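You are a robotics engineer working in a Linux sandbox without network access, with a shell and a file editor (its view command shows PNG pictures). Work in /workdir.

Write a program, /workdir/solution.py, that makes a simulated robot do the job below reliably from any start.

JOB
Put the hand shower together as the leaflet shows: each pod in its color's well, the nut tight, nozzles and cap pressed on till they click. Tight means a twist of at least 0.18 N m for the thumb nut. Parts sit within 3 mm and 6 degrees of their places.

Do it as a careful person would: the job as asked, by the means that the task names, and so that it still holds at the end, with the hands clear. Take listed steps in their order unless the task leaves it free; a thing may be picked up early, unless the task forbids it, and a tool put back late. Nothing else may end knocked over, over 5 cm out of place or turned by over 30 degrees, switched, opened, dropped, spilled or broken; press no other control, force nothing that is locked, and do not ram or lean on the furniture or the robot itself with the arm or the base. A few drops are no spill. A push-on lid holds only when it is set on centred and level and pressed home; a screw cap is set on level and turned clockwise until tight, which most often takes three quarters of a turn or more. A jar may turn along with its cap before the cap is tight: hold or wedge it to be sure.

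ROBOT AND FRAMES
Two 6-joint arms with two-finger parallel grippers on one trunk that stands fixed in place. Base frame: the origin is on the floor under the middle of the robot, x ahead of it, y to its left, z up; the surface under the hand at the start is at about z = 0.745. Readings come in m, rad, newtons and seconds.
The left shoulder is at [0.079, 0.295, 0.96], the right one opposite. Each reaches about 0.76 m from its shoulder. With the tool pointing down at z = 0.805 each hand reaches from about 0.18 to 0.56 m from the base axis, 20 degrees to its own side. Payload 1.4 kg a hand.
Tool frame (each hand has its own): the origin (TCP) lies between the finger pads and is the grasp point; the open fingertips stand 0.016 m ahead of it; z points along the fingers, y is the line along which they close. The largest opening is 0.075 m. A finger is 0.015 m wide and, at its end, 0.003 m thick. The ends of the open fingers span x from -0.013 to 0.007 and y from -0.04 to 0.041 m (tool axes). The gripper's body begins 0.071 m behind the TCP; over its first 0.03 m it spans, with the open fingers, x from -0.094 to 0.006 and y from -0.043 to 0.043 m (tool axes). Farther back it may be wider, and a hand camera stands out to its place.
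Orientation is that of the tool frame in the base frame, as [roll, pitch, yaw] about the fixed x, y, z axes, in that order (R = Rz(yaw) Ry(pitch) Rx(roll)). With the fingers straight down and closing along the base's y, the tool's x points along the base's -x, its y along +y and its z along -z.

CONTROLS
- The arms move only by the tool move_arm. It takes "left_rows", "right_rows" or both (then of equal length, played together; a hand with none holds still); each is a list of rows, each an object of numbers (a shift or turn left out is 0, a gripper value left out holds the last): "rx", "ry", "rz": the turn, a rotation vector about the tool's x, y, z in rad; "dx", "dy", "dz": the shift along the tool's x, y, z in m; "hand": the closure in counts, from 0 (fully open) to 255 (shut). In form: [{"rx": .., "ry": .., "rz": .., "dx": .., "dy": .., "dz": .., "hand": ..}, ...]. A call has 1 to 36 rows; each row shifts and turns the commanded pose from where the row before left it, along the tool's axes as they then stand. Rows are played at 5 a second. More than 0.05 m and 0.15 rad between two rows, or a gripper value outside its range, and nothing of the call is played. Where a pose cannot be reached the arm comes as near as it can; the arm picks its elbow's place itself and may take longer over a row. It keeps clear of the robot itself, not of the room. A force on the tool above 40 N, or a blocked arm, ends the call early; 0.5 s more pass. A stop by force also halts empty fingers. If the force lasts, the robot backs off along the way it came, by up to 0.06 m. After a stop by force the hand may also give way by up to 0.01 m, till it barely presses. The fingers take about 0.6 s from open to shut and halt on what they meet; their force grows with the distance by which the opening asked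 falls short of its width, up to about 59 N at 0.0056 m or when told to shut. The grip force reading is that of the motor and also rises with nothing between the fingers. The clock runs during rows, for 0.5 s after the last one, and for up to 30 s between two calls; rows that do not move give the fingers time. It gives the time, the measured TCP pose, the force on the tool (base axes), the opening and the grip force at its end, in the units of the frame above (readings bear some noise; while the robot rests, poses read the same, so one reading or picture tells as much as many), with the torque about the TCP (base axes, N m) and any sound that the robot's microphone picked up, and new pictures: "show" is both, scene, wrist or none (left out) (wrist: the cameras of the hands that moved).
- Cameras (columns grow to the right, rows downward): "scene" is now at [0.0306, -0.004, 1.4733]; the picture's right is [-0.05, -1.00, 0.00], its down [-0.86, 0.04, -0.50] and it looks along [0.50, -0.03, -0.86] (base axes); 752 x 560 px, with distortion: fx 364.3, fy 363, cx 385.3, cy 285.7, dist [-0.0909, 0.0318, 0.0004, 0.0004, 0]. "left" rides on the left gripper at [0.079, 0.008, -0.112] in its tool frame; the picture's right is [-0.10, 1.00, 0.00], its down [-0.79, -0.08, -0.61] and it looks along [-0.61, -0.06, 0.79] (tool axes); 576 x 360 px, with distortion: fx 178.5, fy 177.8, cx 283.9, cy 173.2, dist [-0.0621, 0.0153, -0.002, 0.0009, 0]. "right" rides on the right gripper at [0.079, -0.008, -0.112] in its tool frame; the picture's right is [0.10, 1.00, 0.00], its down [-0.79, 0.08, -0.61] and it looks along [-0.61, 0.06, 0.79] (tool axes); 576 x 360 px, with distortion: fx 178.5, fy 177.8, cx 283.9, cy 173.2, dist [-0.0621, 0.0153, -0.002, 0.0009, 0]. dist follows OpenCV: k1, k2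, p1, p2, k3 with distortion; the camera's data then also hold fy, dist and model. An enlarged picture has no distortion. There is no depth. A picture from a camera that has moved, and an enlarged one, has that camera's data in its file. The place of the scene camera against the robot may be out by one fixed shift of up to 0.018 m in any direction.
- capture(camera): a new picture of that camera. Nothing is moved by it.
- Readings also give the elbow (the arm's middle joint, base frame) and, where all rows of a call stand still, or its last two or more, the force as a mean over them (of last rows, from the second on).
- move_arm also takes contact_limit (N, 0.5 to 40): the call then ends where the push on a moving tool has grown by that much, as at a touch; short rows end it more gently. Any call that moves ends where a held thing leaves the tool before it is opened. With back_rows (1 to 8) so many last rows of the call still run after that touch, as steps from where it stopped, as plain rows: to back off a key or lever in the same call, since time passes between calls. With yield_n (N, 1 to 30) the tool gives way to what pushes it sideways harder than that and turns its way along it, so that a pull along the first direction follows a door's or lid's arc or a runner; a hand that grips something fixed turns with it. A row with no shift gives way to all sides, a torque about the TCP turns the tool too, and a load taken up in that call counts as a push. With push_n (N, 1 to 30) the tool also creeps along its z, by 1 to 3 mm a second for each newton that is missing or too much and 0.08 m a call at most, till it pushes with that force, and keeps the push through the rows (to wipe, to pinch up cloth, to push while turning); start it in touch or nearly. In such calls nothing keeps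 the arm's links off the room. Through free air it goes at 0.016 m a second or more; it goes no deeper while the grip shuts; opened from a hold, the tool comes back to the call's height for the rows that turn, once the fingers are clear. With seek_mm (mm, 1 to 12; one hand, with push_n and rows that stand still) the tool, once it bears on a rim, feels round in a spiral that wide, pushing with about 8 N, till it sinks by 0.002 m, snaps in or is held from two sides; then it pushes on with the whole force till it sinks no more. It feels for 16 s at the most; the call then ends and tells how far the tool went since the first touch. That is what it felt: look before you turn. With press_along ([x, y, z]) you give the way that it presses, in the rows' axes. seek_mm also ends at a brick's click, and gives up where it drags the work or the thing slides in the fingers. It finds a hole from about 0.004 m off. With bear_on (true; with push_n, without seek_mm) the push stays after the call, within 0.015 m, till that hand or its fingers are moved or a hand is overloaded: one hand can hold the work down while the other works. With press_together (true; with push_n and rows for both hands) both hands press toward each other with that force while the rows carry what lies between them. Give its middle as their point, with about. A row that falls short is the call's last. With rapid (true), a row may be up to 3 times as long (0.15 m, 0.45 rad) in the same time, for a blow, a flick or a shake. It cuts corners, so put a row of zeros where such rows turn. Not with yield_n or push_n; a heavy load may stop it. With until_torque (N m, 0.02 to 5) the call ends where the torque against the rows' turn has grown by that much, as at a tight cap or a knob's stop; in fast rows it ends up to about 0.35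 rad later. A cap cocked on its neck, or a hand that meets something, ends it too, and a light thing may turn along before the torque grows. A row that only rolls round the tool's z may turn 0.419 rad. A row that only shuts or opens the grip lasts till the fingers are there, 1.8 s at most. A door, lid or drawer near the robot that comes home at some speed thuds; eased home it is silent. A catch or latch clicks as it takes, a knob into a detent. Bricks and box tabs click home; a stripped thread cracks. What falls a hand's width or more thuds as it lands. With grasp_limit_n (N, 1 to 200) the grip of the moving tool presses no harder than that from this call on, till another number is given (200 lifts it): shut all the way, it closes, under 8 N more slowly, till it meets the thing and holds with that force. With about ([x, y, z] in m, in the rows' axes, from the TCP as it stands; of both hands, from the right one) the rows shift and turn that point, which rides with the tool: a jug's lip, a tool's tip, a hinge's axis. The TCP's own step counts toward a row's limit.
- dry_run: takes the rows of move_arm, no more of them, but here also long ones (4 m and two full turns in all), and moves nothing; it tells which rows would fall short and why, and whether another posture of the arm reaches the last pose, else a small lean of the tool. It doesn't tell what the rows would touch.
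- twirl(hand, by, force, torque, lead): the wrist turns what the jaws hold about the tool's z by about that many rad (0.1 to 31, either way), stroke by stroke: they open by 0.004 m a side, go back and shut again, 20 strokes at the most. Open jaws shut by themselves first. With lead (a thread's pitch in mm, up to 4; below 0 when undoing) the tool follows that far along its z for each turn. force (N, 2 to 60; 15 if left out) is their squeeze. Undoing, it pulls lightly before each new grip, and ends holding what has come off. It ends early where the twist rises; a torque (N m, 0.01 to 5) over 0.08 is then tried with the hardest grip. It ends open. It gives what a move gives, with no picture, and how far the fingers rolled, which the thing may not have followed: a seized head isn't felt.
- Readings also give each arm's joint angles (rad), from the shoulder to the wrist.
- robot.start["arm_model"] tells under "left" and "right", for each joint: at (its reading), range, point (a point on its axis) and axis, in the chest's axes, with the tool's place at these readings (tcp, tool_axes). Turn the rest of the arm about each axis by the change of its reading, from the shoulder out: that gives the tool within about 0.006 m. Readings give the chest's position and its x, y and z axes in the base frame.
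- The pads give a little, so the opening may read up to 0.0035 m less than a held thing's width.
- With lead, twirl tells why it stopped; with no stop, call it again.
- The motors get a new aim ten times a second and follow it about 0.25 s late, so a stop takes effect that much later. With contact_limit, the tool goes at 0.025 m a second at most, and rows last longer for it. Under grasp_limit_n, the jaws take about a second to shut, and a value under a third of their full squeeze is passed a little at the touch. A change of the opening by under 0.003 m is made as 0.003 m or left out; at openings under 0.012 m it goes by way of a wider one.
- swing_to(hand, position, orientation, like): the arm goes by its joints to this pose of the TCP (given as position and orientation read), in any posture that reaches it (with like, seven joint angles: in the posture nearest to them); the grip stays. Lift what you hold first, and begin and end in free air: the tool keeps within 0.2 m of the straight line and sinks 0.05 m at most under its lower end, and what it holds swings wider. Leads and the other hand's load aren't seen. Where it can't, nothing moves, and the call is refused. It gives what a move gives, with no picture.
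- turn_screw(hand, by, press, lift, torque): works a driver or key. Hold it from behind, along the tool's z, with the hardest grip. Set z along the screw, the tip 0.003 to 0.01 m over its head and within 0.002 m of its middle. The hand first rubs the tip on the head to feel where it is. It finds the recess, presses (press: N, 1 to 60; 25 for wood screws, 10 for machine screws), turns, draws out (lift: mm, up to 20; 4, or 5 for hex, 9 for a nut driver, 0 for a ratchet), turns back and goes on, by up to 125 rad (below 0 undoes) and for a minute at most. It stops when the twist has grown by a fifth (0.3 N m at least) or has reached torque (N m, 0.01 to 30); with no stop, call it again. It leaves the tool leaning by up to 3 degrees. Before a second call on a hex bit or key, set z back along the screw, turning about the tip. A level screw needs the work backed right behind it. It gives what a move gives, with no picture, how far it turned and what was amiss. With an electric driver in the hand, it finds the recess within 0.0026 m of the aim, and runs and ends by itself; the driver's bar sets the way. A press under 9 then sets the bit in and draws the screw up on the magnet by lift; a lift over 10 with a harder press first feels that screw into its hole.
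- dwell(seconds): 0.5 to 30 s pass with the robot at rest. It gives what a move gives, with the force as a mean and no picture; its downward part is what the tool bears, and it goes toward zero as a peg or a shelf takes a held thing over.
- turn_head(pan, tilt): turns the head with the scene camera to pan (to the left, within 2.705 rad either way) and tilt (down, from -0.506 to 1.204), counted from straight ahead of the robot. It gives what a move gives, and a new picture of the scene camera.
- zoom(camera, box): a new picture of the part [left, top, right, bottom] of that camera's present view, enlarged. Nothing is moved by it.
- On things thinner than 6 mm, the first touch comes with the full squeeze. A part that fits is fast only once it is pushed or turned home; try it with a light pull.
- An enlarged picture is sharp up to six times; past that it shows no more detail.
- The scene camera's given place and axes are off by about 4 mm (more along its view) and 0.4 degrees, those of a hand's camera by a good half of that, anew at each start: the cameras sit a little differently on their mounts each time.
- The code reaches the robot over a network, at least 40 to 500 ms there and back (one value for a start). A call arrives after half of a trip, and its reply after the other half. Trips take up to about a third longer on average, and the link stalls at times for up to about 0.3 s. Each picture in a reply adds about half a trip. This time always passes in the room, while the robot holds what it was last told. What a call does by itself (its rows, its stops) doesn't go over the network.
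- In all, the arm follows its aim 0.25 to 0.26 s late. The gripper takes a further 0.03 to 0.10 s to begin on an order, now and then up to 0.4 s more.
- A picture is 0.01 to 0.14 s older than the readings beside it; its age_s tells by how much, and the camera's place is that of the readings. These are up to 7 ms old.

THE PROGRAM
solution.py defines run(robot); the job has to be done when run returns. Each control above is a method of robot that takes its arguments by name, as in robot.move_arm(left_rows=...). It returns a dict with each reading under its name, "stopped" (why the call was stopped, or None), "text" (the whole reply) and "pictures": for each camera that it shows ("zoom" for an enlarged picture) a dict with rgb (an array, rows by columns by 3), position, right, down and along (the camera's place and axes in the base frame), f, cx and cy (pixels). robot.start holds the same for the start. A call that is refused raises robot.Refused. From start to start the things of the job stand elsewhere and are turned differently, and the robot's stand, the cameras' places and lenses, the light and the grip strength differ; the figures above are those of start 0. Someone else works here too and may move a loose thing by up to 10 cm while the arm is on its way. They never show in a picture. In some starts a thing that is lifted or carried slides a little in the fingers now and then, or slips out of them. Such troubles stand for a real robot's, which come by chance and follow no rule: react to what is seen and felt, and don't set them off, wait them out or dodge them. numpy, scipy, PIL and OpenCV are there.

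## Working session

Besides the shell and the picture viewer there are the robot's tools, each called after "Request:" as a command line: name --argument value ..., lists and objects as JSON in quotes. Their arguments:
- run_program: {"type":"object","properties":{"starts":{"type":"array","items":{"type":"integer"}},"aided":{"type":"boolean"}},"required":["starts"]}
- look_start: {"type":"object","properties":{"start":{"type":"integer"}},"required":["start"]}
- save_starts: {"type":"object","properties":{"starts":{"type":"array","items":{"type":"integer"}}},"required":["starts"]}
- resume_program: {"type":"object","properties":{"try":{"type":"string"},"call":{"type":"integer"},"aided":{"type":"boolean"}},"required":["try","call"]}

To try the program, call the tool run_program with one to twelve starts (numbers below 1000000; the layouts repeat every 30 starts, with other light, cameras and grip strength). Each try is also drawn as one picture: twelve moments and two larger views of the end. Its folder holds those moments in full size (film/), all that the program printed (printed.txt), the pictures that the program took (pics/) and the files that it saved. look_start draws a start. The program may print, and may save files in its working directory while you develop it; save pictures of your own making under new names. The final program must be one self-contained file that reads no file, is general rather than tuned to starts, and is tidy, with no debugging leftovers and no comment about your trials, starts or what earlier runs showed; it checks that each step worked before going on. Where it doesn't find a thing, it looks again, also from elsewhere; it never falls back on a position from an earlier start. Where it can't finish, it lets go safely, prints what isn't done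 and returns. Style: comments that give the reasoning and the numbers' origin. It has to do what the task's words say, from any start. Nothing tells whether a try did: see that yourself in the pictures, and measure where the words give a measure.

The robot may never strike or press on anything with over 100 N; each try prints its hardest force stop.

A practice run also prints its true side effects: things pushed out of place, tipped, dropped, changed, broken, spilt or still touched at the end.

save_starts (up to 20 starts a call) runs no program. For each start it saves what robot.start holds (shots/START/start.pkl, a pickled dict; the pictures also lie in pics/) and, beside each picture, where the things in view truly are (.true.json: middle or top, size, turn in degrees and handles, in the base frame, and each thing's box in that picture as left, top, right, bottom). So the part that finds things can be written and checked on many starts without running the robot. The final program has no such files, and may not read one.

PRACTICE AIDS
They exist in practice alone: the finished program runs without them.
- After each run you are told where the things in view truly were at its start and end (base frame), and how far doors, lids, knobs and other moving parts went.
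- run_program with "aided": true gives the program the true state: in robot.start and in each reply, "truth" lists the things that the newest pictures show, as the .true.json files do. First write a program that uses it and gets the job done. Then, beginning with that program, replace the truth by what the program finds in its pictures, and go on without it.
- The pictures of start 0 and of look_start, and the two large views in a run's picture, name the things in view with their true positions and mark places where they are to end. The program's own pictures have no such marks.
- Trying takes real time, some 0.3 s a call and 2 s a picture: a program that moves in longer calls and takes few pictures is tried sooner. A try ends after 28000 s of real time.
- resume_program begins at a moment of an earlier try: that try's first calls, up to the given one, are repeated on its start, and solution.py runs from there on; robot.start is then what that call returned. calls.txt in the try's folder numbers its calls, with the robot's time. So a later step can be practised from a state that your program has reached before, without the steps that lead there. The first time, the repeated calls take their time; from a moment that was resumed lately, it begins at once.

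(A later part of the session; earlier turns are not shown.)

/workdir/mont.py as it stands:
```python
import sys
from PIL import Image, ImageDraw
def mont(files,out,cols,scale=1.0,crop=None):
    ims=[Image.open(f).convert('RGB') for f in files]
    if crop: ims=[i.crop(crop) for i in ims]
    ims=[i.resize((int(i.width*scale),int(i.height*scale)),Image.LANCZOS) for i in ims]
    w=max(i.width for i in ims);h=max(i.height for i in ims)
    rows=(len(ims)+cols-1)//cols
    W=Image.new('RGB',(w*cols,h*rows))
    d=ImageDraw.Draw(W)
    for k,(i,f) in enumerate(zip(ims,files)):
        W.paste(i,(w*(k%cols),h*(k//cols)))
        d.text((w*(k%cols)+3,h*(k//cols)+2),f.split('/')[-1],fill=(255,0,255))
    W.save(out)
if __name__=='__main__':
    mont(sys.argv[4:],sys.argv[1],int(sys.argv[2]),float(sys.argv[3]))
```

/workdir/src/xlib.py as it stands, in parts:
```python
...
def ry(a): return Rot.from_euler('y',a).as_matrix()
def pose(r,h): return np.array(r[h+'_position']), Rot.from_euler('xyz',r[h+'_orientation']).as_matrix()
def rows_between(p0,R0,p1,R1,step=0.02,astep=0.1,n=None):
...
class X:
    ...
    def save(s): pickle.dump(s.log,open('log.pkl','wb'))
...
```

Request:
run_program --starts '[4,5,6]'

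```text
start 4: the program crashed; ended at 43 s after 21 calls; force stops 0; side effects: none; picture: runs/007_start4/film.png
truly, at the start (base frame, m): hand shower body middle [0.559, -0.088, 0.783], turned -96.0 degrees; white filter pod middle [0.447, 0.175, 0.758], turned 75.0 degrees; black filter pod middle [0.347, -0.023, 0.758], turned 151.0 degrees; orange filter pod middle [0.366, 0.034, 0.758], turned 61.0 degrees; spacer ring middle [0.576, 0.172, 0.754], turned -127.0 degrees; spreader plate middle [0.4, 0.288, 0.754], turned -154.0 degrees; rotor middle [0.515, 0.309, 0.752], turned -78.0 degrees; face plate middle [0.571, -0.405, 0.76], turned -28.0 degrees; spray nozzle middle [0.42, 0.083, 0.754], turned -26.0 degrees; spray nozzle middle [0.393, -0.257, 0.754], turned -145.0 degrees; spray nozzle middle [0.4, -0.206, 0.754], turned 70.0 degrees; spray nozzle middle [0.406, -0.332, 0.754], turned 138.0 degrees; thumb nut middle [0.456, -0.246, 0.754], turned 124.0 degrees; center cap middle [0.443, -0.094, 0.752], turned 124.0 degrees; glass shade middle [0.42, -0.695, 0.775], turned -73.0 degrees
truly, at the end (base frame, m): hand shower body middle [0.559, -0.088, 0.783], turned -96.0 degrees; white filter pod middle [0.447, 0.175, 0.758], turned 75.0 degrees; black filter pod middle [0.442, -0.019, 0.758], turned 149.0 degrees; orange filter pod middle [0.366, 0.034, 0.758], turned 61.0 degrees; spacer ring middle [0.576, 0.172, 0.754], turned -127.0 degrees; spreader plate middle [0.4, 0.288, 0.754], turned -154.0 degrees; rotor middle [0.515, 0.309, 0.752], turned -78.0 degrees; face plate middle [0.571, -0.405, 0.76], turned -28.0 degrees; spray nozzle middle [0.42, 0.083, 0.754], turned -26.0 degrees; spray nozzle middle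 [0.393, -0.257, 0.754], turned -145.0 degrees; spray nozzle middle [0.4, -0.206, 0.754], turned 70.0 degrees; spray nozzle middle [0.406, -0.332, 0.754], turned 138.0 degrees; thumb nut middle [0.456, -0.246, 0.754], turned 124.0 degrees; center cap middle [0.443, -0.094, 0.752], turned 124.0 degrees
  3.  -0.6] mrad [ 1.6  2.6 -4.2 -9.4 -1.6  1.4] F [0.4, 0.4, 1.6] 6.6 10
app3 (0, 0) mm [ 0.   2.3 -4.1] mrad [  4.2   0.6  13.9 -24.5   1.6   2. ] F [0.8, -0.1, 0.7] 8.6 13
app3 (0.5, 0) mm [-0.5  1.4 -2.2] mrad [  3.7  -0.3   8.7 -13.3   1.6   1.4] F [1.2, -0.2, 1.0] 10.6 16
app3 (1, 0) mm [ 0.3  1.1 -1.2] mrad [  2.   -8.8  18.5 -22.7   1.6  -0.3] F [0.7, -0.5, 1.2] 12.6 19
app3 (2, 0) mm [ 0.9  1.5 -2.7] mrad [  0.5  -1.9  12.5 -21.6  -1.6  -1.8] F [0.3, -0.7, 0.9] 14.6 22
app3 (0, 1) mm [-0.2  0.8 -2.9] mrad [  2.7  -2.8  15.6 -19.8   3.6   3.5] F [0.8, -0.8, 1.2] 16.6 25
app8 (0, 0) mm [-1.4  2.9 -1. ] mrad [  6.4  -6.2  13.4 -18.1  -0.3   6.2] F [0.3, 0.1, 1.2] 19.6 30
app8 (0, 0) mm [-0.2  3.3 -0.7] mrad [  4.2  -2.7   5.6 -14.9  -3.6   1.9] F [-0.3, -0.2, 1.9] 22.6 34
app8 (0, 0) mm [ 0.8  2.4 -1.3] mrad [  2.3  -1.9   6.6 -16.7   0.7   5.1] F [0.3, -1.0, 0.3] 25.6 37
app8 (0.5, 0) mm [ 0.7  2.7 -2.3] mrad [  3.8   2.1   3.9 -16.    1.6   1.5] F [0.0, 0.3, 2.2] 28.6 42
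app8 (1, 0) mm [ 0.7  2.1 -1.7] mrad [  1.1  -0.5   6.1 -15.6  -1.5   5.8] F [0.2, -1.1, 1.2] 31.6 46
app8 (2, 0) mm [-0.5  1.  -5.6] mrad [  2.1   5.4  12.8 -20.1  -0.6   1.8] F [-1.2, -1.1, 1.3] 34.6 51
app8 (0, 1) mm [ 0.8  2.8 -2.2] mrad [  1.4  -1.9  10.  -22.1  -3.5   4.2] F [-0.6, 0.2, 1.5] 37.6 55
down2      mm [ 0.8  3.1 -2.5] mrad [  1.9  -0.5   8.8 -22.2  -3.5   4.6] F [0.0, -0.1, 0.4] 38.9 58
down2      mm [-0.6  2.  -3.2] mrad [  2.4  -4.1  18.5 -25.5  -3.5   5.2] F [0.2, 0.5, 1.0] 40.0 59
down2      mm [-0.3  2.4 -2.2] mrad [  2.5  -6.2  17.7 -25.6  -3.5   5.3] F [0.2, -0.1, 0.9] 41.3 61
down2      mm [ 0.3  2.4 -1.3] mrad [  2.2  -5.8  13.4 -21.6  -1.5   6.9] F [-0.5, -0.2, 1.6] 42.5 63
Traceback (most recent call last):
  File "solution.py", line 98, in run
    r=play([qt+sg*W*a*(-1)**i for i,a in enumerate(np.linspace(2.2,0.4,12))]+[qt]); rep(f'dith {o}',r,qt)
  File "solution.py", line 83, in play
    return robot.move_arm(right_rows=rows+[{}]*zeros)
           ~~~~~~~~~~~~~~^^^^^^^^^^^^^^^^^^^^^^^^^^^^
Refused: row 2 steps farther than a row can; nothing moved

start 5: the program crashed; ended at 48 s after 21 calls; force stops 0; side effects: none; picture: runs/007_start5/film.png
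truly, at the start (base frame, m): hand shower body middle [0.466, -0.054, 0.783], turned -99.0 degrees; white filter pod middle [0.358, 0.397, 0.758], turned 104.0 degrees; black filter pod middle [0.262, -0.125, 0.758], turned 135.0 degrees; orange filter pod middle [0.272, 0.378, 0.758], turned -178.0 degrees; spacer ring middle [0.277, 0.124, 0.754], turned 126.0 degrees; spreader plate middle [0.383, 0.272, 0.754], turned 6.0 degrees; rotor middle [0.574, 0.266, 0.752], turned 173.0 degrees; face plate middle [0.544, -0.451, 0.76], turned 84.0 degrees; spray nozzle middle [0.317, -0.047, 0.754], turned 175.0 degrees; spray nozzle middle [0.436, 0.146, 0.754], turned -12.0 degrees; spray nozzle middle [0.327, -0.192, 0.754], turned -35.0 degrees; spray nozzle middle [0.243, -0.429, 0.754], turned -73.0 degrees; thumb nut middle [0.378, -0.222, 0.754], turned 83.0 degrees; center cap middle [0.301, -0.252, 0.752], turned -120.0 degrees; leaflet middle [0.667, -0.038, 0.878], turned -92.0 degrees
truly, at the end (base frame, m): hand shower body middle [0.466, -0.054, 0.783], turned -99.0 degrees; white filter pod middle [0.358, 0.397, 0.758], turned 104.0 degrees; black filter pod middle [0.262, -0.125, 0.758], turned 135.0 degrees; orange filter pod middle [0.272, 0.378, 0.758], turned -178.0 degrees; spacer ring middle [0.277, 0.124, 0.754], turned 126.0 degrees; spreader plate middle [0.383, 0.272, 0.754], turned 6.0 degrees; rotor middle [0.574, 0.266, 0.752], turned 173.0 degrees; face plate middle [0.544, -0.451, 0.76], turned 84.0 degrees; spray nozzle middle [0.317, -0.047, 0.754], turned 175.0 degrees; spray nozzle middle [0.436, 0.146, 0.754], turned -12.0 degrees; spray nozzle middle [0.327, -0.192, 0.754], turned -35.0 degrees; spray nozzle middle [0.243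, -0.429, 0.754], turned -73.0 degrees; thumb nut middle [0.378, -0.222, 0.754], turned 83.0 degrees; center cap middle [0.301, -0.252, 0.752], turned -120.0 degrees; leaflet middle [0.667, -0.038, 0.878], turned -92.0 degrees
.3] mrad [  4.3  -0.3  12.2 -21.9   1.7   8.1] F [-0.9, 0.0, 0.6] 7.3 8
app3 (0, 0) mm [-0.4  2.7 -2.4] mrad [  3.5  -2.3  12.1 -20.7  -3.6   2.3] F [0.6, -0.2, 1.0] 9.6 11
app3 (0.5, 0) mm [ 0.   2.  -3.5] mrad [  3.4  -3.3  18.1 -26.8   0.4   1.1] F [-1.5, -1.7, 1.5] 11.9 13
app3 (1, 0) mm [ 0.5  1.4 -4.1] mrad [  1.2  -1.9  18.2 -27.3  -0.4   1. ] F [0.4, 0.4, 0.2] 14.2 17
app3 (2, 0) mm [ 0.5  3.3 -1.5] mrad [  2.2  -4.2  11.  -22.8  -5.6   1.9] F [0.1, -0.6, 1.1] 16.4 20
app3 (0, 1) mm [-0.4  2.5 -4.6] mrad [  4.4  -1.7  19.8 -30.   -0.6   2.1] F [0.6, 1.3, 0.7] 18.7 22
app8 (0, 0) mm [ 0.7  3.  -1.8] mrad [  1.   -2.    8.5 -20.5  -5.5   5.7] F [0.4, -0.2, 1.9] 21.9 26
app8 (0, 0) mm [ 0.1  2.6 -1.5] mrad [  3.1  -3.2   9.8 -18.6  -0.5   7.9] F [-0.1, -0.1, 1.2] 25.1 31
app8 (0, 0) mm [-1.   2.2 -4.5] mrad [  4.7  -1.2  19.  -26.8  -0.6   4.4] F [-0.9, -0.7, 1.3] 28.4 36
app8 (0.5, 0) mm [ 0.   2.3 -2.5] mrad [  3.6  -3.4  14.2 -22.8   1.7   8.4] F [-0.1, 0.6, 0.9] 31.7 40
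app8 (1, 0) mm [-0.5  3.5 -3. ] mrad [  4.5   1.6   7.5 -19.2  -3.5   7.2] F [-0.2, 0.6, 1.8] 34.9 44
app8 (2, 0) mm [-0.7  3.7 -3.3] mrad [  6.5   2.    8.2 -20.1  -0.6   6.2] F [-0.4, -1.0, 0.8] 38.1 47
app8 (0, 1) mm [ 0.5  3.  -3. ] mrad [  3.3  -1.3  12.2 -24.8   0.6  10. ] F [0.7, 0.0, 0.6] 41.4 52
down2      mm [ 1.3  3.8 -2.1] mrad [  3.2   0.6   4.7 -21.3   0.6  10. ] F [-0.4, -0.1, 0.5] 42.8 54
down2      mm [ 1.2  3.8 -2.6] mrad [  3.4   1.    6.1 -23.1   0.6  10.1] F [0.0, -1.0, 1.5] 44.3 55
down2      mm [ 0.5  3.5 -2.9] mrad [  4.    0.6   8.4 -23.    0.6  10.8] F [0.0, -0.4, 0.6] 45.8 58
down2      mm [ 0.8  3.9 -2.1] mrad [  4.6  -0.8   7.2 -22.5   1.8  11.3] F [-0.3, 0.7, 1.2] 47.2 60
Traceback (most recent call last):
  File "solution.py", line 98, in run
    r=play([qt+sg*W*a*(-1)**i for i,a in enumerate(np.linspace(2.2,0.4,12))]+[qt]); rep(f'dith {o}',r,qt)
  File "solution.py", line 83, in play
    return robot.move_arm(right_rows=rows+[{}]*zeros)
           ~~~~~~~~~~~~~~^^^^^^^^^^^^^^^^^^^^^^^^^^^^
Refused: row 2 steps farther than a row can; nothing moved

start 6: the program crashed; ended at 48 s after 21 calls; force stops 0; side effects: none; picture: runs/007_start6/film.png
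truly, at the start (base frame, m): hand shower body middle [0.545, -0.064, 0.783], turned -79.0 degrees; white filter pod middle [0.38, 0.321, 0.758], turned 102.0 degrees; black filter pod middle [0.469, 0.134, 0.758], turned -38.0 degrees; orange filter pod middle [0.37, 0.098, 0.758], turned 67.0 degrees; spacer ring middle [0.597, 0.17, 0.754], turned 28.0 degrees; spreader plate middle [0.708, 0.38, 0.754], turned 117.0 degrees; rotor middle [0.428, 0.412, 0.752], turned -58.0 degrees; face plate middle [0.625, -0.378, 0.76], turned -79.0 degrees; spray nozzle middle [0.506, -0.259, 0.754], turned 19.0 degrees; spray nozzle middle [0.432, -0.007, 0.754], turned -176.0 degrees; spray nozzle middle [0.668, -0.014, 0.754], turned 107.0 degrees; spray nozzle middle [0.557, -0.252, 0.754], turned -21.0 degrees; thumb nut middle [0.386, -0.22, 0.754], turned -71.0 degrees; center cap middle [0.377, -0.345, 0.752], turned -19.0 degrees
truly, at the end (base frame, m): hand shower body middle [0.545, -0.064, 0.783], turned -79.0 degrees; white filter pod middle [0.38, 0.321, 0.758], turned 102.0 degrees; black filter pod middle [0.469, 0.134, 0.758], turned -38.0 degrees; orange filter pod middle [0.37, 0.098, 0.758], turned 67.0 degrees; spacer ring middle [0.597, 0.17, 0.754], turned 28.0 degrees; spreader plate middle [0.708, 0.38, 0.754], turned 117.0 degrees; rotor middle [0.428, 0.412, 0.752], turned -58.0 degrees; face plate middle [0.625, -0.378, 0.76], turned -79.0 degrees; spray nozzle middle [0.506, -0.259, 0.754], turned 19.0 degrees; spray nozzle middle [0.432, -0.007, 0.754], turned -176.0 degrees; spray nozzle middle [0.668, -0.014, 0.754], turned 107.0 degrees; spray nozzle middle [0.557, -0.252, 0.754], turned -21.0 degrees; thumb nut middle [0.386, -0.22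, 0.754], turned -71.0 degrees; center cap middle [0.377, -0.345, 0.752], turned -19.0 degrees
2] mrad [  0.2  -4.8  14.8 -26.   -3.7  -4. ] F [0.4, -0.7, 1.5] 7.3 10
app3 (0, 0) mm [-0.2  1.6 -2.7] mrad [  3.9  -0.4  10.5 -17.1   3.6   5.6] F [0.6, -1.3, 0.6] 9.6 14
app3 (0.5, 0) mm [ 0.5  2.3 -2. ] mrad [  3.3   1.    4.8 -14.8   1.6   3. ] F [-0.2, -0.7, 0.6] 11.9 17
app3 (1, 0) mm [ 0.2  1.9 -2.9] mrad [  2.1  -0.3  10.8 -19.5  -1.6   0.8] F [0.5, -0.6, 0.9] 14.1 20
app3 (2, 0) mm [ 0.8  2.3 -2.9] mrad [  2.4  -2.8  14.4 -25.6   0.6   2.2] F [0.8, -0.9, 1.1] 16.5 23
app3 (0, 1) mm [-0.2  1.4 -4.6] mrad [  3.2  -2.4  21.3 -28.9   1.6   1. ] F [-1.8, -1.5, 0.8] 18.9 27
app8 (0, 0) mm [ 1.3  3.  -1.8] mrad [  3.6  -2.3   8.8 -22.4   2.6   1.4] F [0.6, -0.3, 1.1] 22.1 30
app8 (0, 0) mm [ 0.3  2.2 -1.9] mrad [  3.9  -5.6  15.4 -23.8   3.7   6.7] F [0.1, -1.4, 1.3] 25.4 34
app8 (0, 0) mm [ 0.2  2.9 -2. ] mrad [  5.1  -5.8  15.8 -26.    3.7   7.9] F [-0.5, 0.1, 0.5] 28.6 39
app8 (0.5, 0) mm [ 1.1  2.5 -1.9] mrad [  1.2  -2.2   9.3 -21.1  -1.5   4. ] F [0.3, -1.4, 1.7] 31.9 43
app8 (1, 0) mm [ 0.5  3.9 -2. ] mrad [  5.9  -4.   12.2 -26.2   1.6   3.6] F [0.6, 1.0, 0.7] 35.1 49
app8 (2, 0) mm [ 0.2  3.6 -2.8] mrad [  5.1  -2.8  13.7 -26.9   0.7   7.8] F [0.0, -0.8, 1.1] 38.4 53
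app8 (0, 1) mm [ 1.3  3.4 -2.7] mrad [  1.6  -1.2  10.3 -26.1  -3.5   3.4] F [0.3, 0.2, 0.8] 41.6 58
down2      mm [ 0.3  2.4 -3.3] mrad [  1.8  -3.4  17.2 -27.8  -3.5   2.5] F [-0.3, -0.6, 1.9] 43.1 60
down2      mm [ 0.   2.6 -3.2] mrad [  2.6  -5.9  20.9 -31.1  -3.5   3.3] F [-0.4, -0.3, 1.8] 44.5 62
down2      mm [ 0.5  2.9 -2.7] mrad [  2.1  -4.9  16.9 -29.1  -3.5   3.9] F [0.4, -0.7, 1.0] 45.9 65
down2      mm [ 0.9  3.6 -2.3] mrad [  2.6  -2.3  10.7 -25.4  -3.5   4.3] F [0.8, -0.5, 0.9] 47.3 67
Traceback (most recent call last):
  File "solution.py", line 98, in run
    r=play([qt+sg*W*a*(-1)**i for i,a in enumerate(np.linspace(2.2,0.4,12))]+[qt]); rep(f'dith {o}',r,qt)
  File "solution.py", line 83, in play
    return robot.move_arm(right_rows=rows+[{}]*zeros)
           ~~~~~~~~~~~~~~^^^^^^^^^^^^^^^^^^^^^^^^^^^^
Refused: row 2 steps farther than a row can; nothing moved
```

```bash
cd /workdir; for d in runs/007* runs/008* runs/009*; do echo $d; cut -c1-110 $d/printed.txt; done; tail -n1 runs/00[789]*/printed.txt
```

```text
runs/007_start4
q0 [0.8025 0.8342 1.2057 1.1018 1.5709 0.0001] down [-0.      1.0448  2.1938 -3.2386  0.     -0.    ]
app3 (0, 0) mm [ 0.7  2.  -2. ] mrad [  3.2   2.9   1.7 -11.6   3.6   3. ] F [0.1, -0.2, 0.8] 4.6 7
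app3 (0, 0) mm [ 1.5  3.  -0.6] mrad [ 1.6  2.6 -4.2 -9.4 -1.6  1.4] F [0.4, 0.4, 1.6] 6.6 10
app3 (0, 0) mm [ 0.   2.3 -4.1] mrad [  4.2   0.6  13.9 -24.5   1.6   2. ] F [0.8, -0.1, 0.7] 8.6 13
app3 (0.5, 0) mm [-0.5  1.4 -2.2] mrad [  3.7  -0.3   8.7 -13.3   1.6   1.4] F [1.2, -0.2, 1.0] 10.6 16
app3 (1, 0) mm [ 0.3  1.1 -1.2] mrad [  2.   -8.8  18.5 -22.7   1.6  -0.3] F [0.7, -0.5, 1.2] 12.6 19
app3 (2, 0) mm [ 0.9  1.5 -2.7] mrad [  0.5  -1.9  12.5 -21.6  -1.6  -1.8] F [0.3, -0.7, 0.9] 14.6 22
app3 (0, 1) mm [-0.2  0.8 -2.9] mrad [  2.7  -2.8  15.6 -19.8   3.6   3.5] F [0.8, -0.8, 1.2] 16.6 25
app8 (0, 0) mm [-1.4  2.9 -1. ] mrad [  6.4  -6.2  13.4 -18.1  -0.3   6.2] F [0.3, 0.1, 1.2] 19.6 30
app8 (0, 0) mm [-0.2  3.3 -0.7] mrad [  4.2  -2.7   5.6 -14.9  -3.6   1.9] F [-0.3, -0.2, 1.9] 22.6 34
app8 (0, 0) mm [ 0.8  2.4 -1.3] mrad [  2.3  -1.9   6.6 -16.7   0.7   5.1] F [0.3, -1.0, 0.3] 25.6 37
app8 (0.5, 0) mm [ 0.7  2.7 -2.3] mrad [  3.8   2.1   3.9 -16.    1.6   1.5] F [0.0, 0.3, 2.2] 28.6 42
app8 (1, 0) mm [ 0.7  2.1 -1.7] mrad [  1.1  -0.5   6.1 -15.6  -1.5   5.8] F [0.2, -1.1, 1.2] 31.6 46
app8 (2, 0) mm [-0.5  1.  -5.6] mrad [  2.1   5.4  12.8 -20.1  -0.6   1.8] F [-1.2, -1.1, 1.3] 34.6 51
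app8 (0, 1) mm [ 0.8  2.8 -2.2] mrad [  1.4  -1.9  10.  -22.1  -3.5   4.2] F [-0.6, 0.2, 1.5] 37.6 55
down2      mm [ 0.8  3.1 -2.5] mrad [  1.9  -0.5   8.8 -22.2  -3.5   4.6] F [0.0, -0.1, 0.4] 38.9 58
down2      mm [-0.6  2.  -3.2] mrad [  2.4  -4.1  18.5 -25.5  -3.5   5.2] F [0.2, 0.5, 1.0] 40.0 59
down2      mm [-0.3  2.4 -2.2] mrad [  2.5  -6.2  17.7 -25.6  -3.5   5.3] F [0.2, -0.1, 0.9] 41.3 61
down2      mm [ 0.3  2.4 -1.3] mrad [  2.2  -5.8  13.4 -21.6  -1.5   6.9] F [-0.5, -0.2, 1.6] 42.5 63
Traceback (most recent call last):
  File "solution.py", line 98, in run
    r=play([qt+sg*W*a*(-1)**i for i,a in enumerate(np.linspace(2.2,0.4,12))]+[qt]); rep(f'dith {o}',r,qt)
  File "solution.py", line 83, in play
    return robot.move_arm(right_rows=rows+[{}]*zeros)
           ~~~~~~~~~~~~~~^^^^^^^^^^^^^^^^^^^^^^^^^^^^
Refused: row 2 steps farther than a row can; nothing moved
runs/007_start5
q0 [ 0.8023  0.8344  1.2044  1.1028  1.5708 -0.0001] down [-0.      1.0416  2.1986 -3.2402  0.      0.    ]
app3 (0, 0) mm [ 0.6  2.5 -3.4] mrad [  3.    0.1  11.6 -23.7  -0.6  -1.2] F [0.9, 0.3, 1.5] 5.1 5
app3 (0, 0) mm [-0.2  2.5 -3.3] mrad [  4.3  -0.3  12.2 -21.9   1.7   8.1] F [-0.9, 0.0, 0.6] 7.3 8
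app3 (0, 0) mm [-0.4  2.7 -2.4] mrad [  3.5  -2.3  12.1 -20.7  -3.6   2.3] F [0.6, -0.2, 1.0] 9.6 11
app3 (0.5, 0) mm [ 0.   2.  -3.5] mrad [  3.4  -3.3  18.1 -26.8   0.4   1.1] F [-1.5, -1.7, 1.5] 11.9 13
app3 (1, 0) mm [ 0.5  1.4 -4.1] mrad [  1.2  -1.9  18.2 -27.3  -0.4   1. ] F [0.4, 0.4, 0.2] 14.2 17
app3 (2, 0) mm [ 0.5  3.3 -1.5] mrad [  2.2  -4.2  11.  -22.8  -5.6   1.9] F [0.1, -0.6, 1.1] 16.4 20
app3 (0, 1) mm [-0.4  2.5 -4.6] mrad [  4.4  -1.7  19.8 -30.   -0.6   2.1] F [0.6, 1.3, 0.7] 18.7 22
app8 (0, 0) mm [ 0.7  3.  -1.8] mrad [  1.   -2.    8.5 -20.5  -5.5   5.7] F [0.4, -0.2, 1.9] 21.9 26
app8 (0, 0) mm [ 0.1  2.6 -1.5] mrad [  3.1  -3.2   9.8 -18.6  -0.5   7.9] F [-0.1, -0.1, 1.2] 25.1 31
app8 (0, 0) mm [-1.   2.2 -4.5] mrad [  4.7  -1.2  19.  -26.8  -0.6   4.4] F [-0.9, -0.7, 1.3] 28.4 36
app8 (0.5, 0) mm [ 0.   2.3 -2.5] mrad [  3.6  -3.4  14.2 -22.8   1.7   8.4] F [-0.1, 0.6, 0.9] 31.7 40
app8 (1, 0) mm [-0.5  3.5 -3. ] mrad [  4.5   1.6   7.5 -19.2  -3.5   7.2] F [-0.2, 0.6, 1.8] 34.9 44
app8 (2, 0) mm [-0.7  3.7 -3.3] mrad [  6.5   2.    8.2 -20.1  -0.6   6.2] F [-0.4, -1.0, 0.8] 38.1 47
app8 (0, 1) mm [ 0.5  3.  -3. ] mrad [  3.3  -1.3  12.2 -24.8   0.6  10. ] F [0.7, 0.0, 0.6] 41.4 52
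down2      mm [ 1.3  3.8 -2.1] mrad [  3.2   0.6   4.7 -21.3   0.6  10. ] F [-0.4, -0.1, 0.5] 42.8 54
down2      mm [ 1.2  3.8 -2.6] mrad [  3.4   1.    6.1 -23.1   0.6  10.1] F [0.0, -1.0, 1.5] 44.3 55
down2      mm [ 0.5  3.5 -2.9] mrad [  4.    0.6   8.4 -23.    0.6  10.8] F [0.0, -0.4, 0.6] 45.8 58
down2      mm [ 0.8  3.9 -2.1] mrad [  4.6  -0.8   7.2 -22.5   1.8  11.3] F [-0.3, 0.7, 1.2] 47.2 60
Traceback (most recent call last):
  File "solution.py", line 98, in run
    r=play([qt+sg*W*a*(-1)**i for i,a in enumerate(np.linspace(2.2,0.4,12))]+[qt]); rep(f'dith {o}',r,qt)
  File "solution.py", line 83, in play
    return robot.move_arm(right_rows=rows+[{}]*zeros)
           ~~~~~~~~~~~~~~^^^^^^^^^^^^^^^^^^^^^^^^^^^^
Refused: row 2 steps farther than a row can; nothing moved
runs/007_start6
q0 [0.8024 0.834  1.2057 1.1018 1.5708 0.    ] down [-0.      1.0444  2.195  -3.2394 -0.     -0.    ]
app3 (0, 0) mm [-0.3  1.3 -3.9] mrad [  4.9  -2.6  19.  -25.4   5.6  -0.3] F [-1.2, -1.6, 0.6] 5.1 6
app3 (0, 0) mm [ 1.3  2.1 -2.2] mrad [  0.2  -4.8  14.8 -26.   -3.7  -4. ] F [0.4, -0.7, 1.5] 7.3 10
app3 (0, 0) mm [-0.2  1.6 -2.7] mrad [  3.9  -0.4  10.5 -17.1   3.6   5.6] F [0.6, -1.3, 0.6] 9.6 14
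app3 (0.5, 0) mm [ 0.5  2.3 -2. ] mrad [  3.3   1.    4.8 -14.8   1.6   3. ] F [-0.2, -0.7, 0.6] 11.9 17
app3 (1, 0) mm [ 0.2  1.9 -2.9] mrad [  2.1  -0.3  10.8 -19.5  -1.6   0.8] F [0.5, -0.6, 0.9] 14.1 20
app3 (2, 0) mm [ 0.8  2.3 -2.9] mrad [  2.4  -2.8  14.4 -25.6   0.6   2.2] F [0.8, -0.9, 1.1] 16.5 23
app3 (0, 1) mm [-0.2  1.4 -4.6] mrad [  3.2  -2.4  21.3 -28.9   1.6   1. ] F [-1.8, -1.5, 0.8] 18.9 27
app8 (0, 0) mm [ 1.3  3.  -1.8] mrad [  3.6  -2.3   8.8 -22.4   2.6   1.4] F [0.6, -0.3, 1.1] 22.1 30
app8 (0, 0) mm [ 0.3  2.2 -1.9] mrad [  3.9  -5.6  15.4 -23.8   3.7   6.7] F [0.1, -1.4, 1.3] 25.4 34
app8 (0, 0) mm [ 0.2  2.9 -2. ] mrad [  5.1  -5.8  15.8 -26.    3.7   7.9] F [-0.5, 0.1, 0.5] 28.6 39
app8 (0.5, 0) mm [ 1.1  2.5 -1.9] mrad [  1.2  -2.2   9.3 -21.1  -1.5   4. ] F [0.3, -1.4, 1.7] 31.9 43
app8 (1, 0) mm [ 0.5  3.9 -2. ] mrad [  5.9  -4.   12.2 -26.2   1.6   3.6] F [0.6, 1.0, 0.7] 35.1 49
app8 (2, 0) mm [ 0.2  3.6 -2.8] mrad [  5.1  -2.8  13.7 -26.9   0.7   7.8] F [0.0, -0.8, 1.1] 38.4 53
app8 (0, 1) mm [ 1.3  3.4 -2.7] mrad [  1.6  -1.2  10.3 -26.1  -3.5   3.4] F [0.3, 0.2, 0.8] 41.6 58
down2      mm [ 0.3  2.4 -3.3] mrad [  1.8  -3.4  17.2 -27.8  -3.5   2.5] F [-0.3, -0.6, 1.9] 43.1 60
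down2      mm [ 0.   2.6 -3.2] mrad [  2.6  -5.9  20.9 -31.1  -3.5   3.3] F [-0.4, -0.3, 1.8] 44.5 62
down2      mm [ 0.5  2.9 -2.7] mrad [  2.1  -4.9  16.9 -29.1  -3.5   3.9] F [0.4, -0.7, 1.0] 45.9 65
down2      mm [ 0.9  3.6 -2.3] mrad [  2.6  -2.3  10.7 -25.4  -3.5   4.3] F [0.8, -0.5, 0.9] 47.3 67
Traceback (most recent call last):
  File "solution.py", line 98, in run
    r=play([qt+sg*W*a*(-1)**i for i,a in enumerate(np.linspace(2.2,0.4,12))]+[qt]); rep(f'dith {o}',r,qt)
  File "solution.py", line 83, in play
    return robot.move_arm(right_rows=rows+[{}]*zeros)
           ~~~~~~~~~~~~~~^^^^^^^^^^^^^^^^^^^^^^^^^^^^
Refused: row 2 steps farther than a row can; nothing moved
runs/008*
runs/009*
==> runs/007_start4/printed.txt <==
Refused: row 2 steps farther than a row can; nothing moved

==> runs/007_start5/printed.txt <==
Refused: row 2 steps farther than a row can; nothing moved

==> runs/007_start6/printed.txt <==
Refused: row 2 steps farther than a row can; nothing movedcut: 'runs/008*/printed.txt': No such file or directory
cut: 'runs/009*/printed.txt': No such file or directory
```

```bash
cd /workdir
cat > src/vision.py <<'EOF'
import numpy as np, cv2
from scipy.spatial.transform import Rotation as Rot
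MM=1e-3
def expm(v): return Rot.from_rotvec(v).as_matrix()
def frame(p=(0,0,0),R=np.eye(3)):
    T=np.eye(4);T[:3,:3]=R;T[:3,3]=p;return T
def inv(T): return frame(-T[:3,:3].T@T[:3,3],T[:3,:3].T)
def apply(T,P): return P@T[:3,:3].T+T[:3,3]
class Picture:
    def __init__(s,d):
        s.rgb=d['rgb'];s.f=d['f'];s.c=np.array([d['cx'],d['cy']]);s.fy=d.get('fy',s.f)
        s.k=np.array(d.get('dist',np.zeros(5)))
        s.pose=frame(d['position'],Rot.from_matrix(np.c_[d['right'],d['down'],d['along']]).as_matrix())
        s.h,s.w=s.rgb.shape[:2]
        s.tone=cv2.GaussianBlur(np.log(s.rgb.astype(np.float32)+25),(0,0),0.8)
    def project(s,X):
        x=X[...,:2]/np.maximum(X[...,2:],1e-3);r2=np.minimum((x*x).sum(-1,keepdims=True),6)
        return s.c+x*(1+s.k[0]*r2+s.k[1]*r2*r2)*[s.f,s.fy]
    def sample(s,uv):
        return cv2.remap(s.tone,uv[...,0].astype(np.float32),uv[...,1].astype(np.float32),cv2.INTER_LINEAR,borderMode=cv2.BORDER_REPLICATE)
class Shape:
    def __init__(s,tubes=(),circles=(),lines=(),walls=()):
        s.tubes=np.array(tubes,float).reshape(-1,6)*MM;s.circles=np.array(circles,float).reshape(-1,4)*MM
        s.lines=np.array(lines,float).reshape(-1,2,3)*MM;s.walls=np.array(walls,float).reshape(-1,5)*MM
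    def edges(s,eye,counts=None):
        P=[];D=[];I=[];k=0
        for x,y,r,z in s.circles:
            n=counts[k] if counts else int(np.clip(r/MM*4,14,160));a=np.arange(n)*2*np.pi/n
            P.append(np.c_[x+r*np.cos(a),y+r*np.sin(a),np.full(n,z)]);D.append(np.c_[-np.sin(a),np.cos(a),0*a]);I.append(np.full(n,k));k+=1
        lines=list(s.lines)
        for x,y,r,z0,z1 in s.walls:
            d=eye[:2]-(x,y);b=np.arccos(min(1,r/np.linalg.norm(d)))
            for a in np.arctan2(d[1],d[0])+np.array([b,-b]):
                lines.append(np.array([[x+r*np.cos(a),y+r*np.sin(a),z] for z in (z0,z1)]))
        for a,b in lines:
            n=counts[k] if counts else max(3,int(np.linalg.norm(b-a)/(1.5*MM)));t=(np.arange(n)[:,None]+.5)/n
            P.append(a+t*(b-a));D.append(np.tile((b-a)/np.linalg.norm(b-a),(n,1)));I.append(np.full(n,k));k+=1
        return np.vstack(P),np.vstack(D),np.concatenate(I)
    def hides(s,eye,P,grow=-0.25*MM):
        hid=np.zeros(len(P),bool);d=eye-P;dz=np.where(np.abs(d[:,2])<1e-9,1e-9,d[:,2]);dd=(d[:,:2]**2).sum(1)+1e-12
        for x,y,r0,r1,z0,z1 in s.tubes:
            ta,tb=(z0-grow-P[:,2])/dz,(z1+grow-P[:,2])/dz
            t0,t1=np.maximum(np.minimum(ta,tb),0),np.minimum(np.maximum(ta,tb),1)
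            o=P[:,:2]-(x,y);rad=lambda t:np.linalg.norm(o+t[:,None]*d[:,:2],axis=1)
            near=rad(np.clip(-(o*d[:,:2]).sum(1)/dd,t0,np.maximum(t0,t1)))
            hid|=(t1>t0)&(near<r1+grow)&(np.maximum(rad(t0),rad(t1))>r0-grow)
        return hid
def search(pic,uv,nrm,L):
    s=np.arange(-L-1,L+1.01,0.5)
    v=pic.sample(uv[:,None]+s[None,:,None]*nrm[:,None])
    g=np.linalg.norm(v[:,2:]-v[:,:-2],axis=2);s=s[1:-1]
    peak=(g[:,1:-1]>=g[:,:-2])&(g[:,1:-1]>g[:,2:])
    sc=np.where(peak,np.sqrt(g[:,1:-1])*np.exp(-0.5*(s[1:-1]/(0.6*L))**2),0)
    i=sc.argmax(1)+1;n=np.arange(len(i));a,b,c=g[n,i-1],g[n,i],g[n,i+1]
    return s[i]+0.25*(a-c)/np.minimum(a-2*b+c,-1e-9),np.where(sc.max(1)>0,b,0)
EOF
cat > geo.py <<'EOF'
import sys,json,pickle; sys.path.insert(0,'src')
from vision import *
from PIL import Image
from scipy.optimize import least_squares
np.set_printoptions(precision=3, suppress=True, linewidth=200)
def load(f):
    d=json.load(open(f.replace('.png','.json')));d['rgb']=np.array(Image.open(f).convert('RGB'));return Picture(d)
def draw(pic,shape,T,sc=1,im=None,col=(0,255,0)):
    eye=inv(T)[:3,3];P,D,I=shape.edges(eye);v=~shape.hides(eye,P)
    if im is None: im=cv2.resize(np.clip(255*(pic.rgb/255.)**0.7,0,255).astype(np.uint8),None,fx=sc,fy=sc,interpolation=cv2.INTER_CUBIC)
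    for u in (pic.project(apply(T,P[v]))+.5)*sc-.5: cv2.circle(im,tuple(int(round(a*16)) for a in u),12,col,-1,cv2.LINE_AA,4)
    return im
def geofit(views,build,par,free,Ls=(10,6,4,3,2,2),rot=None,mask=None):
    """views: list of [pic,T(cam<-part)]; rot[i]: 0 yaw only, 1 all"""
    par=dict(par)
    for L in Ls:
        obs=[];sh=build(**par)
        for k,(pic,T) in enumerate(views):
            eye=inv(T)[:3,3];P,D,I=sh.edges(eye);cnt=list(np.bincount(I));v=~sh.hides(eye,P)
            uv=pic.project(apply(T,P));t=pic.project(apply(T,P+1e-4*D))-uv;t/=np.linalg.norm(t,axis=1)[:,None];n=np.c_[t[:,1],-t[:,0]]
            o,g=search(pic,uv,n,L);v&=(g>0.02)&(uv>3).all(1)&(uv<(pic.w-3,pic.h-3)).all(1)
            if mask: v&=mask(k,uv)
            obs.append((cnt,v,n,uv+o[:,None]*n,np.sqrt(np.minimum(g/0.1,1))))
        def un(x):
            p=dict(par);p.update({n:par[n]+x[i] for i,n in enumerate(free)});Ts=[]
            for k,(pic,T) in enumerate(views):
                y=x[len(free)+6*k:][:6];Ts.append(T@frame(y[:3]*MM,expm(y[3:]*0.02*([1,1,1] if rot and rot[k] else [0,0,1]))))
            return p,Ts
        def f(x):
            p,Ts=un(x);sh=build(**p);r=[0.01*x]
            for (pic,_),T,(cnt,v,n,m,w) in zip(views,Ts,obs):
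                P,D,I=sh.edges(inv(T)[:3,3],cnt);r.append((((pic.project(apply(T,P))-m)*n).sum(1)*w)[v])
            return np.concatenate(r)
        r=least_squares(f,np.zeros(len(free)+6*len(views)),loss='cauchy',f_scale=L/5,max_nfev=15)
        par,Ts=un(r.x)
        for v,T in zip(views,Ts): v[1]=T
    print({k:round(float(v),2) for k,v in par.items()},'med',np.median(np.abs(r.fun)).round(2))
    return par
def place(pic,p,yaw=0): return inv(pic.pose)@frame(p,expm([0,0,np.radians(yaw)]))
def onplane(pic,uv,z):
    d=pic.pose[:3,:3]@np.r_[(np.array(uv)-pic.c)/pic.f,1];o=pic.pose[:3,3];return o+d*(z-o[2])/d[2]
def tile(ims,cols,out):
    h=max(i.shape[0] for i in ims);w=max(i.shape[1] for i in ims);W=np.zeros((h*((len(ims)+cols-1)//cols),w*cols,3),np.uint8)
    for k,i in enumerate(ims): W[h*(k//cols):,w*(k%cols):][:i.shape[0],:i.shape[1]]=i
    Image.fromarray(W).save(out)
EOF
cat > /tmp/g1.py <<'EOF'
from geo import *
R='runs/004_start4/pics/%03d_zoom.png'
ims=[]
def one(n,uv,ztop,build,par,free,yaw=0,Ls=(14,10,6,4,3,2,2)):
    pic=load(R%n);p=onplane(pic,uv,0.745+ztop*MM);p[2]=0.745
    V=[[pic,place(pic,p,yaw)]];par=geofit(V,build,par,free,Ls);print('   at',(pic.pose@V[0][1])[:3,3]*1e3,np.degrees(Rot.from_matrix((pic.pose@V[0][1])[:3,:3]).as_rotvec()));ims.append(draw(pic,build(**par),V[0][1]))
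def sq(a,z):
    c=[(a,a,z),(-a,a,z),(-a,-a,z),(a,-a,z)];return [(c[i],c[i-1]) for i in range(4)]
def body(R,Ri,H,fl,d,wo,wi,wh,a,ph,a0):
    W=[(d*np.cos(t),d*np.sin(t)) for t in np.radians(a0+np.array([0,120,240]))]
    return Shape([(0,0,Ri,R,0,H),(0,0,0,R,0,fl),(0,0,0,a,0,ph)]+[(x,y,wi,wo,fl,wh) for x,y in W],[(0,0,R,H),(0,0,Ri,H),(0,0,Ri,fl)]+[(x,y,r,z) for x,y in W for r,z in((wo,wh),(wi,wh),(wo,fl),(wi,fl))],
      sq(a,ph)+[((x*a,y*a,fl),(x*a,y*a,ph)) for x in(1,-1) for y in (1,-1)]+sq(a,fl))
one(7,(375,265),24,body,dict(R=55,Ri=50,H=24,fl=4,d=29,wo=17.5,wi=15,wh=10,a=4,ph=64,a0=90),['Ri','H','fl','d','wo','wi','wh','a','ph','a0'],-96)
one(8,(358,272),19,lambda R,Ri,H,z0:Shape([(0,0,Ri,R,z0,H)],[(0,0,R,H),(0,0,Ri,H),(0,0,R,z0),(0,0,Ri,0)]),dict(R=54.5,Ri=45,H=19,z0=4),['Ri','H','z0'])
one(9,(367,287),3,lambda R,t,h,hi,H:Shape([(0,0,hi,R,0,t),(0,0,hi,h,0,H)],[(0,0,R,t),(0,0,h,H),(0,0,hi,H),(0,0,h,t)],walls=[(0,0,h,t,H)]),dict(R=43,t=3,h=9.5,hi=6,H=17),['h','hi','H'])
one(10,(370,268),14,lambda R,hi,ho,Ri,H:Shape([(0,0,hi,R,0,H)],[(0,0,R,H),(0,0,hi,H),(0,0,ho,H),(0,0,Ri,H),(0,0,R,0),(0,0,hi,0)],walls=[(0,0,R,0,H)]),dict(R=23,hi=10.5,ho=13,Ri=22,H=13.5),['hi','ho','Ri','H'])
def face(R,Rt,t,d,hr,hub,H,a,a0):
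    W=[(d*np.cos(t),d*np.sin(t)) for t in np.radians(a0+np.array([0,90,180,270]))]
    return Shape([(0,0,0,R,0,t-1),(0,0,0,hub,0,H)],[(0,0,Rt,t),(0,0,R,0),(0,0,hub,H),(0,0,hub,t)]+[(x,y,hr,t) for x,y in W],sq(a,H),[(0,0,R,0,t-1)])
one(11,(380,277),20,face,dict(R=55,Rt=54,t=20,d=35,hr=9,hub=13,H=30,a=4.3,a0=0),['Rt','t','d','hr','hub','H','a','a0'],-28)
one(13,(213,143),18,lambda R,t,b,hi,H:Shape([(0,0,0,R,0,t),(0,0,0,b,0,H)],[(0,0,R,t),(0,0,R,0),(0,0,b,H),(0,0,b,t),(0,0,hi,H)],walls=[(0,0,R,0,t)]),dict(R=13.2,t=12,b=7,hi=3,H=18),['t','b','hi','H'],Ls=(6,4,3,2,2))
tile(ims,3,'v/a.png')
EOF
PYTHONPATH=. python3 /tmp/g1.py
```

```text
Traceback (most recent call last):
  File "/tmp/g1.py", line 1, in <module>
    from geo import *
  File "/workdir/geo.py", line 2, in <module>
    from vision import *
  File "/workdir/src/vision.py", line 1, in <module>
    import numpy as np, cv2
ModuleNotFoundError: No module named 'cv2'
```

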